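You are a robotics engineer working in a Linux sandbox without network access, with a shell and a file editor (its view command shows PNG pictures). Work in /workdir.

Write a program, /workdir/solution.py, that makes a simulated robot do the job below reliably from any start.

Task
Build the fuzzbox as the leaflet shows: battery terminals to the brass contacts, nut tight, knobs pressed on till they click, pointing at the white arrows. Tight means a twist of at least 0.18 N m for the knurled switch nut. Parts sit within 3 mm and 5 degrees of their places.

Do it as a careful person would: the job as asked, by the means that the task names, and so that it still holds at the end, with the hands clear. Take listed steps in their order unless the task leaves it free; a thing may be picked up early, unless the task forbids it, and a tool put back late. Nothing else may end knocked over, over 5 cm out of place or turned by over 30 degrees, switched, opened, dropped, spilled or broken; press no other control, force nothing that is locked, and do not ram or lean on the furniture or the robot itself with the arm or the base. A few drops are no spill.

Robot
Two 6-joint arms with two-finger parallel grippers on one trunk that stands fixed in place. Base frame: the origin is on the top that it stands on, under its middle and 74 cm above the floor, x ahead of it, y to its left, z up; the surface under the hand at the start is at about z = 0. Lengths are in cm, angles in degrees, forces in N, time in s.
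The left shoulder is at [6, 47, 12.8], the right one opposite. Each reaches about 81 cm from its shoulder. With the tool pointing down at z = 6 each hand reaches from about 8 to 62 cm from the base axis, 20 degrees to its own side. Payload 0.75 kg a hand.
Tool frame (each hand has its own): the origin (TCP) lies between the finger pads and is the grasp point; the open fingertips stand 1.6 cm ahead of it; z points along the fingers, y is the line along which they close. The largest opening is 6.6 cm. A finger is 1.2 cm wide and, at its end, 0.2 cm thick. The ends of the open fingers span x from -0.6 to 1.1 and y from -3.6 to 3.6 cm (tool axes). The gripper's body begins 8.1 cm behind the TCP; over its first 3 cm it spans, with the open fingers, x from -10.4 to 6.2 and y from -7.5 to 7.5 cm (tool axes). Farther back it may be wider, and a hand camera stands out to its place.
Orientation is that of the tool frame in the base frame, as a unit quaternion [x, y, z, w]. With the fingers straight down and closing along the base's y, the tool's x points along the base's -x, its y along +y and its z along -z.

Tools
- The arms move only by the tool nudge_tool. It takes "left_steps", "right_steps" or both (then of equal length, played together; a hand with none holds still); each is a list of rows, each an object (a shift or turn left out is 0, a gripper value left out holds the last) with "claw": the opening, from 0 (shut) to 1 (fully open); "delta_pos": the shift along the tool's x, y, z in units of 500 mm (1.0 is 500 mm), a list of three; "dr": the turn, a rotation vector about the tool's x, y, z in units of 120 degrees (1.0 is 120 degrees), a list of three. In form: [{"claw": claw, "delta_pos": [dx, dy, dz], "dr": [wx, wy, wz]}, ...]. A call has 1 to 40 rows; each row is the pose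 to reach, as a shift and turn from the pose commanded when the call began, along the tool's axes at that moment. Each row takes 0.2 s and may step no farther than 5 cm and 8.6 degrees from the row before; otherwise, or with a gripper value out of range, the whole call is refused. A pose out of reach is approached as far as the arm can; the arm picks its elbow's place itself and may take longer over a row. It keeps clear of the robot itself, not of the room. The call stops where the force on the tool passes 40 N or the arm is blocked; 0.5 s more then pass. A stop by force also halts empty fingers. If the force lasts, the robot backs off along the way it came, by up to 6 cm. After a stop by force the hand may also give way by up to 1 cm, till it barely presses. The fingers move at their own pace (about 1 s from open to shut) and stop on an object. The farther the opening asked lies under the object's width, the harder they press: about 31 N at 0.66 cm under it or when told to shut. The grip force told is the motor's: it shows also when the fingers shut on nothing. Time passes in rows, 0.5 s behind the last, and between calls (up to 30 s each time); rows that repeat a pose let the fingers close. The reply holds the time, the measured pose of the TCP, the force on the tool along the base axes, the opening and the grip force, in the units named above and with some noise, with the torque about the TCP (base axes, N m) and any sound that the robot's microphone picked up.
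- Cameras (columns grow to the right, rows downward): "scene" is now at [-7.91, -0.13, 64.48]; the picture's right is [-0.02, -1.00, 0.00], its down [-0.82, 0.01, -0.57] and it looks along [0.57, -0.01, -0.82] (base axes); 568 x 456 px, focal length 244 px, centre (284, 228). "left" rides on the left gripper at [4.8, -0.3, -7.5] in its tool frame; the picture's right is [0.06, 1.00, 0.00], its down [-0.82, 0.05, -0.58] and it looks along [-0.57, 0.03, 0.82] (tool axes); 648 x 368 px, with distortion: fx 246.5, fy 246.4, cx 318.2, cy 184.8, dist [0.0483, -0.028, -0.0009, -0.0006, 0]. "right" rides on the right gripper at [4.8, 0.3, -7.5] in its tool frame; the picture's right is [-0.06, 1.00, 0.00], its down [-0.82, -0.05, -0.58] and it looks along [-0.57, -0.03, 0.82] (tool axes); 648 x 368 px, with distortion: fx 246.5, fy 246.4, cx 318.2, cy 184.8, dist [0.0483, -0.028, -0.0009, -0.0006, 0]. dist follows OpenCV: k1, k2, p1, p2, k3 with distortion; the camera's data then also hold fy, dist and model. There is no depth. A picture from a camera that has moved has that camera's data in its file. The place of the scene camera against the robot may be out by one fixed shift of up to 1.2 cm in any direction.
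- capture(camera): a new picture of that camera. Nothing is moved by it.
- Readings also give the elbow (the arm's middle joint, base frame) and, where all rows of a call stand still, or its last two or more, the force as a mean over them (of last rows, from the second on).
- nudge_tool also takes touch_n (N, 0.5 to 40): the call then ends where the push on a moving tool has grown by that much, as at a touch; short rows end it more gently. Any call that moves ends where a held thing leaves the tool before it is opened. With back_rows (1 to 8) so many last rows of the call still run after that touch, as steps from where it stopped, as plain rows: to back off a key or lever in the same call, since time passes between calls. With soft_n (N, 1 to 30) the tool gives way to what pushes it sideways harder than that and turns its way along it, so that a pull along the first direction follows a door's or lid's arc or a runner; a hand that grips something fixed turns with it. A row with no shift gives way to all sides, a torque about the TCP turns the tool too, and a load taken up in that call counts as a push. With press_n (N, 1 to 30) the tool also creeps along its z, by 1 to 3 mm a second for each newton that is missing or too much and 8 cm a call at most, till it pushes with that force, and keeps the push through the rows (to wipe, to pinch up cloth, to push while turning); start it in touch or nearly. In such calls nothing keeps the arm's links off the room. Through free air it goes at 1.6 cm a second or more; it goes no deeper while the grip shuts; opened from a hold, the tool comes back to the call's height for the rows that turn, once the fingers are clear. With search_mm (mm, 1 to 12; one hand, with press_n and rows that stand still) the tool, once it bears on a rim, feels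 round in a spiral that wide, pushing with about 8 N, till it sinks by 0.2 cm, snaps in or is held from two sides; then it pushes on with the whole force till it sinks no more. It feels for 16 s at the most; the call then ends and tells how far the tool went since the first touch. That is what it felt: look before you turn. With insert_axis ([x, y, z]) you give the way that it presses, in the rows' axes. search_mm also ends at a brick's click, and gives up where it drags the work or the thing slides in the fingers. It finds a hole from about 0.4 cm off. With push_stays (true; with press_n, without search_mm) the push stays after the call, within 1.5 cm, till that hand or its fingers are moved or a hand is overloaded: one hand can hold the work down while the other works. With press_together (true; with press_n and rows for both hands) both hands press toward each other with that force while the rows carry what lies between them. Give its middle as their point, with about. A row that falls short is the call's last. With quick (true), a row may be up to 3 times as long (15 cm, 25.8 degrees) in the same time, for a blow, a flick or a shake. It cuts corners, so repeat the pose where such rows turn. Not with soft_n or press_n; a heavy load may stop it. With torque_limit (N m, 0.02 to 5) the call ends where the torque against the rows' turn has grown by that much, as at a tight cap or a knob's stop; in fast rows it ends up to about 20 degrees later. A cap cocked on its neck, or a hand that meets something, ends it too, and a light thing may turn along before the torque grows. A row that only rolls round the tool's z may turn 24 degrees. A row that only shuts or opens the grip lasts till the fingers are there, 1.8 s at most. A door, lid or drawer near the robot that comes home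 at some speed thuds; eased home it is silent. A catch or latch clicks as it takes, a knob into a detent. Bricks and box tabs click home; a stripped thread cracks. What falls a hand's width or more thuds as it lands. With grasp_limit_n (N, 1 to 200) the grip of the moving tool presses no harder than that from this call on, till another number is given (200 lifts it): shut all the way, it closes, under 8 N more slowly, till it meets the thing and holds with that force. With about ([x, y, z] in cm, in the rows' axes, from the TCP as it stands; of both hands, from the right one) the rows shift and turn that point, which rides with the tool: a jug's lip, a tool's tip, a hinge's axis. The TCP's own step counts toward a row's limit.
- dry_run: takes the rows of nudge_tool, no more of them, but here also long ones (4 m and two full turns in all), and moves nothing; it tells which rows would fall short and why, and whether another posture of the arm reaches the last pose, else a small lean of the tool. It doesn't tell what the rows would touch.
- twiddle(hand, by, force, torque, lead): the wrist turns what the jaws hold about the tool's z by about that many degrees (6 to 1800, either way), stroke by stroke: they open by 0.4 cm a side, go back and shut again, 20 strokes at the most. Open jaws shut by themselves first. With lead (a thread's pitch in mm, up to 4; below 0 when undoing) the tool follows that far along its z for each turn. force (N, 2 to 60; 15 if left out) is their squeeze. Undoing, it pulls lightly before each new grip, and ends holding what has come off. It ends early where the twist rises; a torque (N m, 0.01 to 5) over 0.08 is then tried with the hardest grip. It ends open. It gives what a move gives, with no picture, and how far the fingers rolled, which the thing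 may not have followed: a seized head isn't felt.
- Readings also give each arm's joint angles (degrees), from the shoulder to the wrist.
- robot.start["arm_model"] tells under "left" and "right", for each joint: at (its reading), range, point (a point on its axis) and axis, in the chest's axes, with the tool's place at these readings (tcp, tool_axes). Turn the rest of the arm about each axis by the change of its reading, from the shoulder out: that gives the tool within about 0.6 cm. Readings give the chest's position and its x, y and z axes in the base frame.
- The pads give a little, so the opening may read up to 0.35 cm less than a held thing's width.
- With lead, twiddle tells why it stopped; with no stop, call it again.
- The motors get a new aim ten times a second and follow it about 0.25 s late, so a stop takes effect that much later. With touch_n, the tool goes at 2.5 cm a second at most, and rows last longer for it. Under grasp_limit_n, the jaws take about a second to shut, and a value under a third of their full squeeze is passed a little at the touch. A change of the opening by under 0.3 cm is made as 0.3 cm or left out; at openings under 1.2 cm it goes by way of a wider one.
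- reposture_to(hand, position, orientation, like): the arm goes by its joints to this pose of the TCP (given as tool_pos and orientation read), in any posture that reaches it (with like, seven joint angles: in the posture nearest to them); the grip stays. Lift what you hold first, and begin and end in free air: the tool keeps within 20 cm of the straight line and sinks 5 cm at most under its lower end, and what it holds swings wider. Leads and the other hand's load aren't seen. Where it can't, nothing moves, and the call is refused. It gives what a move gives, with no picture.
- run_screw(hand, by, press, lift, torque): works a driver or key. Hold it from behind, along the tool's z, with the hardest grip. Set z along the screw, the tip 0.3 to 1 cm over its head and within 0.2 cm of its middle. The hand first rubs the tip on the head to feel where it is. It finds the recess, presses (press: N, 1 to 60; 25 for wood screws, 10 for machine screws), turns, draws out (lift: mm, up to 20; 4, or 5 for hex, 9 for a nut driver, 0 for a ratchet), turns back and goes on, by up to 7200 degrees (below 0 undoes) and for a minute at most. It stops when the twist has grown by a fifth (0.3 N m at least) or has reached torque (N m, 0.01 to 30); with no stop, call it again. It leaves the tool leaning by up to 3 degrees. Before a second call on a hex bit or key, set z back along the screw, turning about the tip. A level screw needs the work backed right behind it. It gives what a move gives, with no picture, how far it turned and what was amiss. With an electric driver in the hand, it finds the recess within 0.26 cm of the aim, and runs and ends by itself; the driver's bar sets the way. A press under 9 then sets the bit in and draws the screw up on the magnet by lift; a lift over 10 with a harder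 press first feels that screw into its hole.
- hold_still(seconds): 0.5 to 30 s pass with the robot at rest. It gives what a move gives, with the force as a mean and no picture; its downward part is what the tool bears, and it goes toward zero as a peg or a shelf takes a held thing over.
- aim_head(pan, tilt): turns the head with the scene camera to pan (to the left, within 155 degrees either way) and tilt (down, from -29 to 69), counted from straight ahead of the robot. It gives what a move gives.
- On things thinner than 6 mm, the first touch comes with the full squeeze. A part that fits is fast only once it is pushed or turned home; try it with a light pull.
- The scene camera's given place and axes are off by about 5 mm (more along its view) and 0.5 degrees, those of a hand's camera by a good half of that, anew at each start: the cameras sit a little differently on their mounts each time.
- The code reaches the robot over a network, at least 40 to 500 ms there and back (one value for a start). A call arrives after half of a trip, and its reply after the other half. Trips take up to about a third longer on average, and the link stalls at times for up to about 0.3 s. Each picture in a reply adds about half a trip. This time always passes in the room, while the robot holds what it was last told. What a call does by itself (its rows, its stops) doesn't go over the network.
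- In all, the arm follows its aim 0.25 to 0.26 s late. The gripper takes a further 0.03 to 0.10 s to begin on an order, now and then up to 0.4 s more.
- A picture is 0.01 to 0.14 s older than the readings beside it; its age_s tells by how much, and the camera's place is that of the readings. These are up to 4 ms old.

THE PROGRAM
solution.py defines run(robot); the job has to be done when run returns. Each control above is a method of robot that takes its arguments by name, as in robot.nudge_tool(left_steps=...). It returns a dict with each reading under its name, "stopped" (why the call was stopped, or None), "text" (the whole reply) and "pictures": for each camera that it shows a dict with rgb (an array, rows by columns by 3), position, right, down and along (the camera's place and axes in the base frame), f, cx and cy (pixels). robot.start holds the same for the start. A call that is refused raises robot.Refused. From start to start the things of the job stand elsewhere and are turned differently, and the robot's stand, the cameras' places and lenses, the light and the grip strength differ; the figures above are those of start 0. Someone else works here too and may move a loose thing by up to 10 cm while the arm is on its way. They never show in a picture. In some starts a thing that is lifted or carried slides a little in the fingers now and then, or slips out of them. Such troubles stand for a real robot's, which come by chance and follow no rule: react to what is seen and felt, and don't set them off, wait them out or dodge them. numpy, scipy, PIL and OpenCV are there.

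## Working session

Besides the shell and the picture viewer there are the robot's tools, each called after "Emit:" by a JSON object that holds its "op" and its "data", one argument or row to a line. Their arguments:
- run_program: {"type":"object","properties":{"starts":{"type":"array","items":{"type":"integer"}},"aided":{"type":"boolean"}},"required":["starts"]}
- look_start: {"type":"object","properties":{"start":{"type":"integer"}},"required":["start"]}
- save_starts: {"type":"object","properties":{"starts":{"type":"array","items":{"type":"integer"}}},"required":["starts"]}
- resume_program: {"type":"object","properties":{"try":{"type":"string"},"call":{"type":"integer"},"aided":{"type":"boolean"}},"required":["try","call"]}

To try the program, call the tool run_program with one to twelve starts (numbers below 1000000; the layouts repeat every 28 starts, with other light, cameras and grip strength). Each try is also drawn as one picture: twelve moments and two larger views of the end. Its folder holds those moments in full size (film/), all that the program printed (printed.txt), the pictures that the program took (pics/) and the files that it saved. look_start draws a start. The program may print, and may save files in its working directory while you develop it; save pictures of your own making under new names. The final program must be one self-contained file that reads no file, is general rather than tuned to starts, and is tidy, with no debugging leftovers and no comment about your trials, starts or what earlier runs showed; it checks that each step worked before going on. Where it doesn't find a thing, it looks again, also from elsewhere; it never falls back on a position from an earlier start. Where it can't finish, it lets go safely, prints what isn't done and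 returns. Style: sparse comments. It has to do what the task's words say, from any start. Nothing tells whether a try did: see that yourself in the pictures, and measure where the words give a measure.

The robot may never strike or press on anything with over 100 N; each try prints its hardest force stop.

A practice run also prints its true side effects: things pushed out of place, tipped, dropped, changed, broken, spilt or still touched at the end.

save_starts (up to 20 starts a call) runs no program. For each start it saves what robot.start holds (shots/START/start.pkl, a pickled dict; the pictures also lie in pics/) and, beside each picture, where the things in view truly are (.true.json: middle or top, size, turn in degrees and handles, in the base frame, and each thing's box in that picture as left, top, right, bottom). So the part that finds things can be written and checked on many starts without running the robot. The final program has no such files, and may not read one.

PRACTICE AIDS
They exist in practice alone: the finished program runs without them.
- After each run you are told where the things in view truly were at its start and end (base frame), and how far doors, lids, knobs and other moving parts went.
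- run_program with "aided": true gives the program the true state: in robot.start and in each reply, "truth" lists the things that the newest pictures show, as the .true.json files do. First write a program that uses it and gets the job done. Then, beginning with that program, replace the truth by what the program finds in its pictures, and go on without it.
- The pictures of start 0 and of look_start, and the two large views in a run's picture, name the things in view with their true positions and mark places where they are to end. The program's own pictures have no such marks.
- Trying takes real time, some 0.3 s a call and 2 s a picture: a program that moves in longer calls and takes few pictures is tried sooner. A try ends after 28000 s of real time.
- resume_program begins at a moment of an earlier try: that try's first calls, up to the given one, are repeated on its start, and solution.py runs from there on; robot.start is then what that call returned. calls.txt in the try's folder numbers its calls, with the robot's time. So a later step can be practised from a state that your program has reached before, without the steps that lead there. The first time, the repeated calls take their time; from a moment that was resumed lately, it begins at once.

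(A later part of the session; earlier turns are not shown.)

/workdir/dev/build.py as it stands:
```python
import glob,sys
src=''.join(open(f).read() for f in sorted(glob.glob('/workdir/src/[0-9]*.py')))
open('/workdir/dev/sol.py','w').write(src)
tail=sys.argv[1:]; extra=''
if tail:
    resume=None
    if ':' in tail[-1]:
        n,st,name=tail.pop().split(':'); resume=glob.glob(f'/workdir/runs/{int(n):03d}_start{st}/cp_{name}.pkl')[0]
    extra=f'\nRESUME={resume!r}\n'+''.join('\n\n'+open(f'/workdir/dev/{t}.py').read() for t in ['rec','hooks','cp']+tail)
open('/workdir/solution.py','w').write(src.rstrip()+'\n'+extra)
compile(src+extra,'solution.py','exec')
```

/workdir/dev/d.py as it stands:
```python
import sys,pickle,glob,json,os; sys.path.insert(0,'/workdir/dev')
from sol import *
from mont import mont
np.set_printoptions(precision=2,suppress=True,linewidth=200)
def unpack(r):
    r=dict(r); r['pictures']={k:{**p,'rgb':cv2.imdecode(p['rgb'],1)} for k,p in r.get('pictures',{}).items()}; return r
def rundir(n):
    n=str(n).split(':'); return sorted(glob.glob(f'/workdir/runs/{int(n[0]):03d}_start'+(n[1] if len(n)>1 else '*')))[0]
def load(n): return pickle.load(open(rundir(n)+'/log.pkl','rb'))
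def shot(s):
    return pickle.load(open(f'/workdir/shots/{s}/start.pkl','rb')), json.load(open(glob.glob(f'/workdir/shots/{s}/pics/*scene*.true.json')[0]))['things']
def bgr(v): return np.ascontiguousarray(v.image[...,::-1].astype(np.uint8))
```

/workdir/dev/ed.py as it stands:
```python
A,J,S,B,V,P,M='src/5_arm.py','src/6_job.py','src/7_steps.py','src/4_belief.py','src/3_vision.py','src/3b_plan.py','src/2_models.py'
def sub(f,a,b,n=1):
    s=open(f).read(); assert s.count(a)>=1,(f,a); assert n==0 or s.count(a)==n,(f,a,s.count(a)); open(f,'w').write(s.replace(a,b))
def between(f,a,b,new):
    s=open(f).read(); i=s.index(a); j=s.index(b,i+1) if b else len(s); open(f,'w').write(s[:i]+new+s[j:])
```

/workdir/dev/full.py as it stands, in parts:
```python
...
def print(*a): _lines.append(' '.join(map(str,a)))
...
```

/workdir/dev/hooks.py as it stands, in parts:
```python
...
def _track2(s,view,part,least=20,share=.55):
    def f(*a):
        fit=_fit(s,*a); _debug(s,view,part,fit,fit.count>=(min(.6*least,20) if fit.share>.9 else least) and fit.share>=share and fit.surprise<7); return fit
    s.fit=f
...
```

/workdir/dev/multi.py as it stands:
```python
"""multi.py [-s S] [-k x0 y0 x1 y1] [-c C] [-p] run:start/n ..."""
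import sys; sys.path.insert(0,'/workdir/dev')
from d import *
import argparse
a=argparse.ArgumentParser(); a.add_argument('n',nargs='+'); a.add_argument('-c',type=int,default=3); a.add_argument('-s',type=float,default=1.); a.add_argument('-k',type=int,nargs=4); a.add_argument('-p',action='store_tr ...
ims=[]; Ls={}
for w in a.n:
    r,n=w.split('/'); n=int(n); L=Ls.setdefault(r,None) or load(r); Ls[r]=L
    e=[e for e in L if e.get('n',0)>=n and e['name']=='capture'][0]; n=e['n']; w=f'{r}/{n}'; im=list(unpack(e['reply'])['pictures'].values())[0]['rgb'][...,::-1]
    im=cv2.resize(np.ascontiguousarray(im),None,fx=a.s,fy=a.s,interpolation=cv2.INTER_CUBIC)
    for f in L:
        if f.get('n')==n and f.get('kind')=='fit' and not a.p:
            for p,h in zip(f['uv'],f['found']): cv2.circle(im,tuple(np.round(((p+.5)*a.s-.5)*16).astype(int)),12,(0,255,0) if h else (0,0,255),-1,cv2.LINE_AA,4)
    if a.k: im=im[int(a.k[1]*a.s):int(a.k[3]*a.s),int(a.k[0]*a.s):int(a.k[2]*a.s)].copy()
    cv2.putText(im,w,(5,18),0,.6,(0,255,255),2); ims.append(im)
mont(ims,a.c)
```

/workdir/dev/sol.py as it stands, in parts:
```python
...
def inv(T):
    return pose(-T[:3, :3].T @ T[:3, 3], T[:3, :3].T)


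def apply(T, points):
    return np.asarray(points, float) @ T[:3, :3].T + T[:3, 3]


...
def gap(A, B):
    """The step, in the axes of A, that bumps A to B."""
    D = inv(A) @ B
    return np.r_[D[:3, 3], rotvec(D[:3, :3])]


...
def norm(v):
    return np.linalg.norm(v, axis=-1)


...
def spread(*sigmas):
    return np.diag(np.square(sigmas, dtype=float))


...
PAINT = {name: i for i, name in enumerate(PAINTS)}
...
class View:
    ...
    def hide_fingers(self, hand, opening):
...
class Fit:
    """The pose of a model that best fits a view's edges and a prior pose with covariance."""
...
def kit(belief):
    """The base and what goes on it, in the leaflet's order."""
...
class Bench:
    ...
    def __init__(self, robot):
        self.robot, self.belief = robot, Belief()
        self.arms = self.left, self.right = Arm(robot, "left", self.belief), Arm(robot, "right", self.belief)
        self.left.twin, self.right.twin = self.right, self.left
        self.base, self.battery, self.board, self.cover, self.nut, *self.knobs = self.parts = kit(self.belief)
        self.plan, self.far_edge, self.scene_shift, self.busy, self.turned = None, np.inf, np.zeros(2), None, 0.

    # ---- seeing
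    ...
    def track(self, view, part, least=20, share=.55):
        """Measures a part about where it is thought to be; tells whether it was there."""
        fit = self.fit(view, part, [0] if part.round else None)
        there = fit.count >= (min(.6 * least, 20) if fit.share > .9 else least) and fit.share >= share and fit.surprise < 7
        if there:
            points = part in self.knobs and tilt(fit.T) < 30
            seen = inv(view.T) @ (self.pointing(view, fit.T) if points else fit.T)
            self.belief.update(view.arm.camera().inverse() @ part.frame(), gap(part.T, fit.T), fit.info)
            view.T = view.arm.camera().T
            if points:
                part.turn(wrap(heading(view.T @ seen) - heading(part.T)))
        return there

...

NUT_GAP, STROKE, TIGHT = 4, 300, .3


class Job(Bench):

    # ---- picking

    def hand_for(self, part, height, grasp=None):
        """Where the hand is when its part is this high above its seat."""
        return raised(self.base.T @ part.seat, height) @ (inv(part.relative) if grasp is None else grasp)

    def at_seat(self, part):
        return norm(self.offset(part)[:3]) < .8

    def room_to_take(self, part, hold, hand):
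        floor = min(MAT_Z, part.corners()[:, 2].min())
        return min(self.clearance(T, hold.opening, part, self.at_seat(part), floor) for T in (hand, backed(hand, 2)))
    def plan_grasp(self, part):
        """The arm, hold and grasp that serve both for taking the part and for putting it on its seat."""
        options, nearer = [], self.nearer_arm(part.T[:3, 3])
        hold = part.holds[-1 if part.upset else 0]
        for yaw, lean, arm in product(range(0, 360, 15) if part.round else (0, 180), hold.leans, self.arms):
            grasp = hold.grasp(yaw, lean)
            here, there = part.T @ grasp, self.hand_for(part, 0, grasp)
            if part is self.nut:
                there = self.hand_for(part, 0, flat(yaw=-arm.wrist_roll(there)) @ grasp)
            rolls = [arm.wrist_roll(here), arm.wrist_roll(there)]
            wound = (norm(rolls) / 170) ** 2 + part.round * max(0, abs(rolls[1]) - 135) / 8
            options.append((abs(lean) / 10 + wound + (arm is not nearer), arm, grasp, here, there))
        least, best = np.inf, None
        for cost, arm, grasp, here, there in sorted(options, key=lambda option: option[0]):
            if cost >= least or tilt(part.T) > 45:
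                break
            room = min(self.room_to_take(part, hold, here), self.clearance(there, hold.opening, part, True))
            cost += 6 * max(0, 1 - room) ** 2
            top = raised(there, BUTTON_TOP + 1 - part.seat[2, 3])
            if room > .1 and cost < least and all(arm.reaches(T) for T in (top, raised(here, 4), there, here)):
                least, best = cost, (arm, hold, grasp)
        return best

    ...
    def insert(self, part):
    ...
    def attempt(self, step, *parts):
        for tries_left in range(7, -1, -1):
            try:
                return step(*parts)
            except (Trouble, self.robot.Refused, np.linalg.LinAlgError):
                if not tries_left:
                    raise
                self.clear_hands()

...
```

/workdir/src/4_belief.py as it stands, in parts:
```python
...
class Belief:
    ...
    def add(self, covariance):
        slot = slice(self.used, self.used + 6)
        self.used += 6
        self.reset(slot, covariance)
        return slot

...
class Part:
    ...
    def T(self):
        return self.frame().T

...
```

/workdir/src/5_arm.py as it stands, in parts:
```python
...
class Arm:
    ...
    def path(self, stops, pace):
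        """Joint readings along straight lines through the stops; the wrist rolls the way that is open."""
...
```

```bash
cd /workdir; grep -n -B6 "^trouble" runs/057_start56/dev.txt runs/057_start62/dev.txt runs/057_start59/dev.txt runs/057_start64/dev.txt | sed 's/runs.057_start//; s/.dev.txt//' | cut -c1-190; for s in {56..67}; do echo "$s $(grep -h '^turned' runs/057_start$s/dev.txt | tr '\n' ';') clicks $(grep -c -i -E 'click|snap' runs/057_start$s/dev.txt)"; done
```

```text
56-89-  hold circuit board pad at [-0.   -0.    0.25] up [ 0. -0. -1.]
56-90-  [76] right base ok  n=137 sh=0.84 su=1.5 [ 0.04  0.08 -0.05 -0.11  0.06 -0.34]
56-91-[77] t=151.3 R  [27.43  6.03  9.81] y90 err [ 0.   -0.02  0.04] [0.  0.2 0. ] f [ -4.8 -11.8  -2.4] w 4.32   
56-92-[78] t=152.7 Rs [27.43  6.03  6.58] y90 err [-0.11 -0.   -0.61] [-0.8  0.2  0.4] f [3.  6.9 3.4] w 4.32 off [ 0.02 -0.11  1.39 -0.22 -0.77  0.45]  
56-93-  [79] right circuit board ok  n=263 sh=0.90 su=3.9 [ 0.03  0.01 -0.48  0.51 -0.51 -0.05]
56-94-  [79] right circuit board ok  n=261 sh=0.90 su=0.1 [-0.    0.   -0.03  0.04  0.04  0.01]
56:95:trouble: the circuit board sits badly in the hand
--
56-111-  [100] right circuit board ok  n=246 sh=0.93 su=1.1 [-0.04 -0.02 -0.01  0.1   0.27  0.  ]
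56-112-[101] R grip 0.0 -> 1.46 f [-1.4 -1.9 -0.1]  
56-113-[102] t=213.2 R  [ 26.33 -16.57   6.3 ] y90 err [-0.04 -0.1  -0.2 ] [-0.1  0.2  0. ] f [ 0.4  0.4 -4.6] w 1.46   
56-114-  [103] right circuit board ok  n=182 sh=0.79 su=0.3 [-0.02  0.01 -0.    0.21  0.2   0.03]
56-115-  hold circuit board pad at [ 0.02 -0.    0.08] up [ 0.    0.01 -1.  ]
56-116-[104] t=217.3 R  [20.43  4.41 10.32] y90 err [ 1.04 -4.24  0.  ] [-0.2  0.1 -0.2] f [1.6 3.  1.7] w 0.0  stopped in row 10 (right hand): the held thing left the tool; the commanded po
56:117:trouble: stopped in row 10 (right hand): the held thing left the tool; the commanded pose is now the measured one
--
56-336-CHECKPOINT tight call 284 base [27.15  3.8   1.31] -93.2
56-337-[285] t=553.3 R  [39.53 -1.52  9.8 ] y27 err [-0.02  0.01  0.04] [ 0.1 -0.  -0. ] f [-7.6 -9.5 -2.3] w 6.6   
56-338-  [286] right knob ok  n=48 sh=0.94 su=2.9 [-0.02  0.02  0.39 -0.08  0.07 -3.56]
56-339-[287] t=557.4 R  [37.39 -2.04  5.9 ] y85 err [0.04 0.05 0.06] [-0.   0.2 -0.1] f [ 6.3  8.4 -0.9] w 3.31   
56-340-  [288] right knob BAD n=0 sh=0.00 su=0.0 [ 0.  0.  0.  0.  0. -0.]
56-341-  [288] right knob BAD n=0 sh=0.00 su=0.0 [ 0.  0.  0. -0.  0. -0.]
56:342:trouble: the knob is not where it was
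--
56-367-[311] t=600.9 L  [27.19  9.6  10.03] y-27 err [ 0.06 -0.04  0.13] [-0.1 -0.   0.1] f [-2.4  5.3 -1. ] w 1.8 off [ 0.04  0.07  2.56  0.05 -0.15  0.06]  
56-368-  [312] left knob ok  n=38 sh=0.95 su=1.5 [-0.01 -0.01 -0.19  0.02  0.22 -0.82]
56-369-  hold knob pad at [-0.18 -0.38  0.44] up [-0.04 -0.02 -1.  ]
56-370-  [312] left cover BAD n=18 sh=0.95 su=0.7 [ 0.05  0.03  0.04  0.05 -0.06  0.23]
56-371-  [312] left cover BAD n=14 sh=1.00 su=0.4 [ 0.03  0.02  0.04  0.01 -0.05  0.43]
56-372-  [312] left cover BAD n=15 sh=1.00 su=0.3 [ 0.04  0.03  0.04  0.02 -0.03  0.44]
56:373:trouble: the pedal is not in sight
--
62-86-[73] t=116.7 Rs [ 26.68 -16.58   3.05] y90 err [0.01 0.04 0.02] [ 0.1 -0.2 -0. ] f [1.2 0.7 3.6] w 5.7   
62-87-  [74] right circuit board ok  n=310 sh=0.91 su=1.4 [-0.01  0.03 -0.04  0.23  0.08 -0.09]
62-88-[75] R grip 0.0 -> 4.29 f [-0.1  0.7 -0.2]  
62-89-[76] t=119.6 R  [ 26.65 -16.6    5.05] y90 err [-0.1  -0.12 -0.18] [-0.2  0.2  0.3] f [-1.  -0.9 -3.3] w 4.4   
62-90-  [77] right circuit board BAD n=71 sh=0.22 su=6.6 [-0.02 -0.22 -0.79 -1.42  5.29  1.23]
62-91-  [77] right circuit board ok  n=276 sh=0.88 su=3.5 [-0.03  0.03 -1.75 -0.14  0.61 -0.27]
62:92:trouble: the circuit board sits badly in the hand
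--
59-84-  [71] right circuit board ok  n=300 sh=0.87 su=1.3 [ 0.    0.   -0.04  0.23  0.16 -0.  ]
59-85-[72] R grip 0.0 -> 4.28 f [-2.2 -3.  -0.2]  
59-86-[73] t=126.2 R  [ 26.42 -16.78   5.13] y90 err [ 0.07  0.17 -0.16] [-0.2  0.3 -0. ] f [ 0.7  0.5 -4.3] w 4.28   
59-87-  [74] right circuit board ok  n=271 sh=0.88 su=0.5 [-0.05  0.01 -0.02  0.16  0.31  0.02]
59-88-  hold circuit board pad at [-0.02 -0.01  0.11] up [ 0.01  0.01 -1.  ]
59-89-[75] t=129.2 R  [20.32  4.17  9.8 ] y90 err [  3.35 -11.08   0.25] [-0.3 -0.2 -0.1] f [-0.9 -1.3 -1.6] w 0.0  stopped in row 7 (right hand): the held thing left the tool; the commanded
59:90:trouble: stopped in row 7 (right hand): the held thing left the tool; the commanded pose is now the measured one
--
64-168-  [128] left nut ok  n=85 sh=0.99 su=2.2 [-0.05 -0.09 -0.07 -0.26 -0.17  6.59]
64-169-[129] t=253.8 Ls [41.82 10.92  4.1 ] y-76 err [-0.02  0.03 -0.02] [-0.1 -0.2 -0.3] f [ 0.5 -1.3  2. ] w 4.1   
64-170-[130] t=255.1 Ls [41.82 10.92  3.  ] y-76 err [-0.07 -0.07 -0.08] [-0.1 -0.  -0.1] f [ 1.3 -1.7  1.8] w 4.1   
64-171-  [131] left nut ok  n=88 sh=0.99 su=1.9 [-0.08 -0.01 -0.14 -0.19 -0.12 -2.49]
64-172-[132] L grip 0.0 -> 2.62 f [ 1.2 -2.1  0.3]  
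64-173-[133] t=259.9 L  [41.64 10.84  5.02] y-76 err [-0.05  0.   -0.16] [0.  0.1 0. ] f [-0.6  1.3 -1.1] w 0.0  stopped in row 2 (left hand): the held thing left the tool; the commanded pos
64:174:trouble: stopped in row 2 (left hand): the held thing left the tool; the commanded pose is now the measured one
56 turned 2220 True 0.32; clicks 3
57 turned 2244 True 0.35; clicks 3
58 turned 2194 True 0.33; clicks 3
59 turned 2216 True 0.3; clicks 3
60 turned 2214 True 0.32; clicks 3
61 turned 2205 True 0.31; clicks 3
62 turned 2196 True 0.32; clicks 3
63 turned 2163 True 0.3; clicks 3
64 turned 2200 True 0.33; clicks 3
65 turned 2226 True 0.3; clicks 3
66 turned 2230 True 0.3; clicks 3
67 turned 2202 True 0.31; clicks 3
```

```bash
cd /workdir && sed -n '355,400p' runs/057_start56/dev.txt | cut -c1-170; python3 dev/multi.py -s 0.8 57:56/310 57:56/312 57:56/288; grep -h "cover ok\|cover BAD" runs/05[57]_start*/dev.txt | awk '{split($5,a,"="); n=a[2]; if(n<50) c[int(n/10)*10" "$4]++} END{for(k in c) print k, c[k]}' | sort -n
```

```text
  hold knob pad at [-0.18 -0.36  0.14] up [-0.02 -0.01 -1.  ]
[302] t=580.1 L  [27.37  9.46  9.78] y-30 err [-0.05  0.04 -0.15] [ 0.2  0.3 -0.2] f [ 3.1 -6.2 -0.4] w 1.8 off [-0.05 -0.06  2.28 -0.34  0.16 -0.22]  
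  [303] left knob ok  n=31 sh=0.89 su=1.3 [ 0.01 -0.01 -0.15 -0.81  0.64 -2.03]
  hold knob pad at [-0.18 -0.39  0.27] up [-0.04 -0.02 -1.  ]
  [303] left cover BAD n=0 sh=0.00 su=0.0 [0. 0. 0. 0. 0. 0.]
  [303] left cover BAD n=0 sh=0.00 su=0.0 [0. 0. 0. 0. 0. 0.]
  [303] left cover BAD n=0 sh=0.00 su=0.0 [0. 0. 0. 0. 0. 0.]
[305] t=585.4 L  [27. 35. 12.] y-30 err [-0.16  0.05  0.1 ] [ 0.  -0.  -0.1] f [ 3.4 -2.1 -1.3] w 1.8   
[307] t=591.2 R  [28.    3.42 16.12] y0 err [-0.01  0.03  0.07] [-0.  -0.2 -0. ] f [ -5.1 -10.6  -3.3] w 3.31   
[308] R grip 6.6 -> 6.6 f [4.2 9.6 2.7]  
  [309] right cover ok  n=207 sh=0.98 su=1.4 [-0.48 -0.04 -0.2   0.1  -0.08 -0.43]
[310] t=597.6 R  [ 27. -35.  20.] y30 err [-0.28  0.02 -0.18] [ 0.2 -0.  -0.2] f [ 3.9  3.2 -0.2] w 6.6   
[311] t=600.9 L  [27.19  9.6  10.03] y-27 err [ 0.06 -0.04  0.13] [-0.1 -0.   0.1] f [-2.4  5.3 -1. ] w 1.8 off [ 0.04  0.07  2.56  0.05 -0.15  0.06]  
  [312] left knob ok  n=38 sh=0.95 su=1.5 [-0.01 -0.01 -0.19  0.02  0.22 -0.82]
  hold knob pad at [-0.18 -0.38  0.44] up [-0.04 -0.02 -1.  ]
  [312] left cover BAD n=18 sh=0.95 su=0.7 [ 0.05  0.03  0.04  0.05 -0.06  0.23]
  [312] left cover BAD n=14 sh=1.00 su=0.4 [ 0.03  0.02  0.04  0.01 -0.05  0.43]
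  [312] left cover BAD n=15 sh=1.00 su=0.3 [ 0.04  0.03  0.04  0.02 -0.03  0.44]
trouble: the pedal is not in sight
[314] t=607.2 L  [33.23  6.32  6.32] y2 err [ 0.01  0.18 -0.05] [0.1 0.1 0.2] f [ 0.4 -0.7  1.8] w 1.8   
[315] t=608.5 Ls [33.23  6.32  4.42] y2 err [-0.01  0.12 -0.08] [0.1 0.1 0.2] f [ 1.6 -0.9  2. ] w 1.8   
[316] t=609.7 Lt [33.23  6.32  3.82] y2 err [0.01 0.09 0.  ] [0.1 0.1 0.2] f [ 0.9 -1.5  1.5] w 1.8   
[317] L grip 3.3 -> 3.31 f [ 2.1 -2.7  0.2]  
[318] t=612.8 L  [33.22  6.49  9.8 ] y2 err [-0.09  0.1  -0.25] [ 0.3  0.2 -0.2] f [ 0.2  0.3 -3.7] w 3.31   
[319] t=615.8 L  [27. 35. 20.] y-30 err [-0.07 -0.15  0.1 ] [-0.3 -0.  -0.1] f [ 4.  -2.7  1.1] w 3.31   
[320] t=619.1 L  [28.17 10.   14.82] y30 err [0.15 0.05 0.01] [0.2 0.1 0. ] f [-2.3  5.9 -1.8] w 3.31   
[321] L grip 6.6 -> 6.6 f [-1.5  2.6 -2.8]  
  [322] left cover ok  n=150 sh=0.92 su=0.5 [ 0.12  0.03 -0.04  0.11  0.02  0.19]
  [322] left knob BAD n=15 sh=0.31 su=4.2 [ 0.31  0.45  0.82 -5.95  1.45 16.89]
[323] t=625.0 L  [28.15  8.88 14.8 ] y-30 err [-0.17 -0.02  0.05] [0.2 0.  0.2] f [-2.2  4.3 -0.2] w 6.6   
  [324] left cover ok  n=166 sh=0.95 su=0.9 [-0.   -0.01  0.07  0.08 -0.09 -0.01]
  [324] left knob BAD n=16 sh=0.37 su=3.6 [ -0.21   0.52   0.53  -3.63  -0.19 -14.37]
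[325] t=628.5 L  [27. 35. 20.] y-30 err [-0.07  0.08  0.07] [-0.1 -0.3 -0. ] f [ 3.4 -2.5  1.9] w 6.6   
[327] t=633.1 L  [34.73  8.26  9.42] y-100 err [-0.04 -0.03 -0.21] [-0.   0.2 -0.2] f [-3.8  4.5 -0.5] w 6.6   
[330] t=641.8 L  [34.73  4.54  9.42] y100 err [ 0.1   0.05 -0.05] [ 0.2 -0.3 -0. ] f [-5.9  9.4 -2. ] w 6.6   
[332] t=646.5 L  [32.51  6.4   9.42] y0 err [ 0.06  0.05 -0.19] [0.3 0.  0.1] f [ 2.3 -6.7 -0.6] w 6.6   
EXAMINE knob True [33.3   6.37  1.11] yaw -66 up [-0.01  0.01  1.  ]
[334] t=657.5 L  [33.61  6.29  5.81] y-6 err [ 0.03 -0.07  0.19] [-0.2  0.   0.1] f [ 0.1 -0.3  2.3] w 3.31   
  [335] left knob ok  n=45 sh=0.76 su=1.3 [ 0.02 -0.03  0.14  1.22  0.09  0.17]
[336] t=659.3 L  [33.56  6.27  5.08] y-5 err [-0.1  -0.12  0.08] [-0.4  0.1  0.4] f [ 0.7 -0.9  2.9] w 3.31   
[337] t=660.6 Ls [33.56  6.27  4.48] y-5 err [-0.05  0.   -0.01] [-0.1 -0.1 -0.1] f [ 0.1 -0.2  2.5] w 3.31   
[338] t=661.8 Ls [33.56  6.3   3.38] y-5 err [-0.05  0.02 -0.04] [ 0.2  0.2 -0. ] f [-0.9  1.7  1.5] w 3.31   
  [339] left knob ok  n=42 sh=0.68 su=1.9 [-0.06 -0.04 -0.09 -1.25 -0.1  -0.85]
[340] L grip 0.0 -> 1.8 f [ 1.1 -1.1  0. ]  
[341] t=665.8 L  [33.59  6.26  5.36] y-5 err [-0.01 -0.   -0.29] [ 0.5  0.1 -0. ] f [-0.4 -1.  -4.4] w 1.8   
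  [342] left knob ok  n=39 sh=0.95 su=2.8 [ 0.05  0.15 -0.14 -0.85  2.22 -8.17]
0 BAD 39
10 BAD 9
30 BAD 4
30 ok 1
40 BAD 5
40 ok 2
```

View /workdir/tmp/a.png

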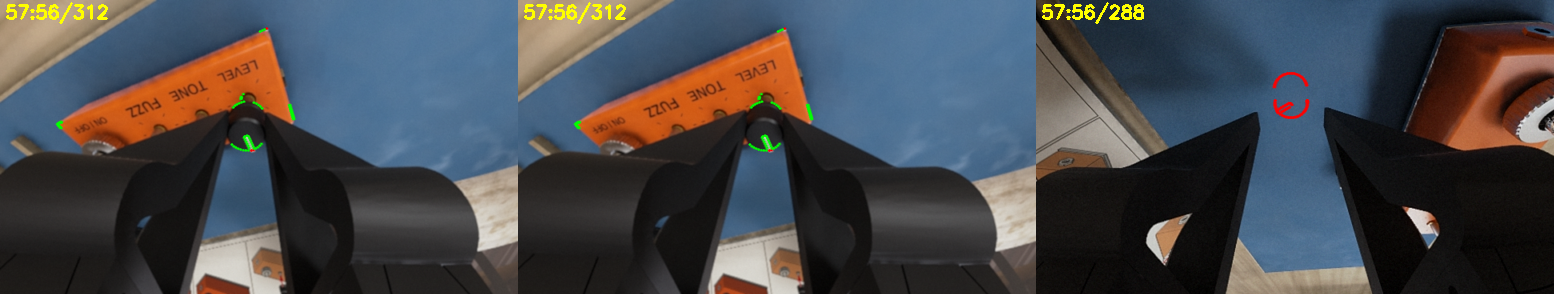

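```bash
cd /workdir && cat > tmp/pl.py <<'E'
import sys; sys.path.insert(0,'/workdir/dev')
from d import *
parts=kit(Belief()); closed=[s for s in parts[0].model if s.paint!=PAINT['plate']]
rows=[]
for r in sys.argv[1:]:
    L=load(r); seen=set()
    for i,e in enumerate(L):
        if e.get('kind')=='fit' and e['part']=='cover' and e['parent']=='base' and e['n'] not in seen:
            seen.add(e['n']); c=[x for x in L[:i] if x['name']=='capture'][-1]
            v=View(list(unpack(c['reply'])['pictures'].values())[0]); v.T=e['cam']; v.hide_fingers(e['hand'],e['opening'])
            out=[]
            for bm in (parts[0].model,closed):
                others=[(bm if p is parts[0] else p.model,T) for p,T in zip(parts,e['all']) if T is not None and p is not parts[3]]
                out.append(Fit(v,parts[3].model,v.T@e['prior'],spread(.08,.08,.08,.4,.4,.6),others))
            a,b=out; S=np.linalg.inv(b.info+np.linalg.inv(spread(.08,.08,.08,.4,.4,.6)))
            ds=[norm((apply(a.T,p)-apply(b.T,p))) for p in [(-5.6,0,3.4),(-2.2,0,3.4),(1.2,0,3.4),(5.6,0,3.4)]]
            rows.append((a.count,a.share,b.count,b.share,max(ds),gap(a.T,b.T)[5]))
            if a.count<70 or max(ds)>.06: print(r,e['n'],np.array(rows[-1]),flush=True)
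R=np.array(rows); print(len(R),'mean',R.mean(0),'p95 shift',np.percentile(R[:,4],95),'yaw sd',R[:,5].std(),'min share',R[:,1].min(),R[:,3].min(), 'p5',np.percentile(R[:,[1,3]],5,axis=0))
E
(timeout 500 python3 tmp/pl.py 57:56 57:57 57:58 57:60 > tmp/o1.txt 2>&1 &) ; timeout 500 python3 tmp/pl.py 51:16 57:61 57:62 57:63 57:65 > tmp/o2.txt 2>&1; sleep 10; cat tmp/o1.txt tmp/o2.txt
```

```text
57:56 303 [0. 0. 0. 0. 0. 0.]
57:56 312 [12.    1.   55.    0.98  0.02 -0.06]
57:56 347 [57.    0.93 57.    0.93  0.    0.  ]
57:56 352 [36.    1.   89.    0.99  0.01  0.12]
57:56 354 [64.    0.98 99.    0.99  0.    0.01]
57:56 356 [50.    0.98 99.    0.99  0.01 -0.02]
57:56 362 [61.    0.98 89.    0.99  0.03 -0.12]
57:57 243 [140.     0.99 155.     0.9    0.08   0.36]
57:58 284 [104.     1.   158.     0.99   0.12  -0.14]
57:58 288 [103.     1.   158.     1.     0.15  -0.24]
57:60 250 [127.     0.99 139.     0.88   0.1    0.51]
57:60 257 [122.     1.   148.     0.88   0.11   0.75]
57:60 259 [115.     0.76 162.     0.8    0.13   0.77]
165 mean [138.21   0.96 142.71   0.96   0.01   0.02] p95 shift 0.02809686862892187 yaw sd 0.10162151869626339 min share 0.0 0.0 p5 [0.88 0.88]
51:16 262 [29.  1. 29.  1.  0.  0.]
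51:16 265 [23.    0.96 23.    0.96  0.    0.  ]
51:16 290 [28.   0.9 28.   0.9  0.   0. ]
51:16 293 [28.    0.97 28.    0.97  0.    0.  ]
51:16 314 [ 63.     1.   103.     0.96   0.12  -0.07]
51:16 317 [ 59.     1.   105.     0.93   0.16   0.14]
51:16 322 [ 79.     0.99 128.     0.91   0.11   0.33]
51:16 324 [ 80.     0.96 134.     0.92   0.12   0.34]
51:16 386 [ 98.     0.96 148.     0.98   0.09  -0.15]
51:16 390 [103.     0.97 141.     0.92   0.13  -0.09]
51:16 392 [101.     0.97 136.     0.93   0.13  -0.11]
51:16 396 [107.     0.98 138.     0.94   0.13  -0.16]
51:16 402 [139.     0.99 189.     0.98   0.08  -0.12]
57:61 200 [129.     0.83 128.     0.81   0.09   0.21]
57:61 339 [169.     0.98 249.     0.91   0.09   0.1 ]
57:62 349 [100.     0.96 151.     0.94   0.18  -0.21]
57:62 355 [ 98.     0.97 133.     0.94   0.17  -0.17]
57:62 357 [ 97.     0.98 132.     0.96   0.16  -0.14]
229 mean [135.17   0.96 139.63   0.96   0.01   0.  ] p95 shift 0.08917457703263984 yaw sd 0.050106812846123484 min share 0.8 0.7643312101910829 p5 [0.86 0.82]
```

```bash
cd /workdir && cp -r src tmp/src_run57 && cat > tmp/e5.py <<'E'
import sys; sys.path.insert(0,'dev')
from ed import *
sub(J,"min(.6 * least, 20) if","min(.6 * least, 12) if")
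sub(J,"""        self.plan, self.far_edge, self.scene_shift, self.busy, self.turned = None, np.inf, np.zeros(2), None, 0.
""","""        self.plan, self.far_edge, self.scene_shift, self.busy = None, np.inf, np.zeros(2), None
""")
sub(S,"""class Job(Bench):

""","""class Job(Bench):
    def __init__(self, robot):
        super().__init__(robot)
        self.turned, self.setbacks, self.rng = 0., 0, np.random.default_rng(0)

""")
sub(S,"""            options.append((abs(lean) / 10 + wound + (arm is not nearer), arm, grasp, here, there))
""","""            variety = self.rng.random() * self.setbacks / 3
            options.append((abs(lean) / 10 + wound + (arm is not nearer) + variety, arm, grasp, here, there))
""")
sub(S,"""        for tries_left in range(7, -1, -1):
            try:
                return step(*parts)
            except (Trouble, self.robot.Refused, np.linalg.LinAlgError):
                if not tries_left:
                    raise
""","""        for self.setbacks in range(TRIES):
            try:
                return step(*parts)
            except (Trouble, self.robot.Refused, np.linalg.LinAlgError):
                if self.setbacks == TRIES - 1:
                    raise
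""")
sub(S,"NUT_GAP, STROKE, TIGHT = 4, 300, .3","NUT_GAP, STROKE, TIGHT, TRIES = 4, 300, .3, 8")
E
python3 tmp/e5.py && sed -i 's/min(.6\*least,20)/min(.6*least,12)/' dev/hooks.py && cat > dev/x16.py <<'E'
TABLE=[[('knob',.15)],[('nut',.15)],[('battery',.05)],[('knob',.3)],[('circuit board',.1)],[('nut',.3)],
       [('cover',.12)],[('knob',.07),('knob',.6)],[('battery',.15)],[('circuit board',.35)],[('nut',.07)],[('knob',.22)]]
E
python3 dev/build.py drop x16 full && python3 -c "import solution"
```

```text
(no output)
```

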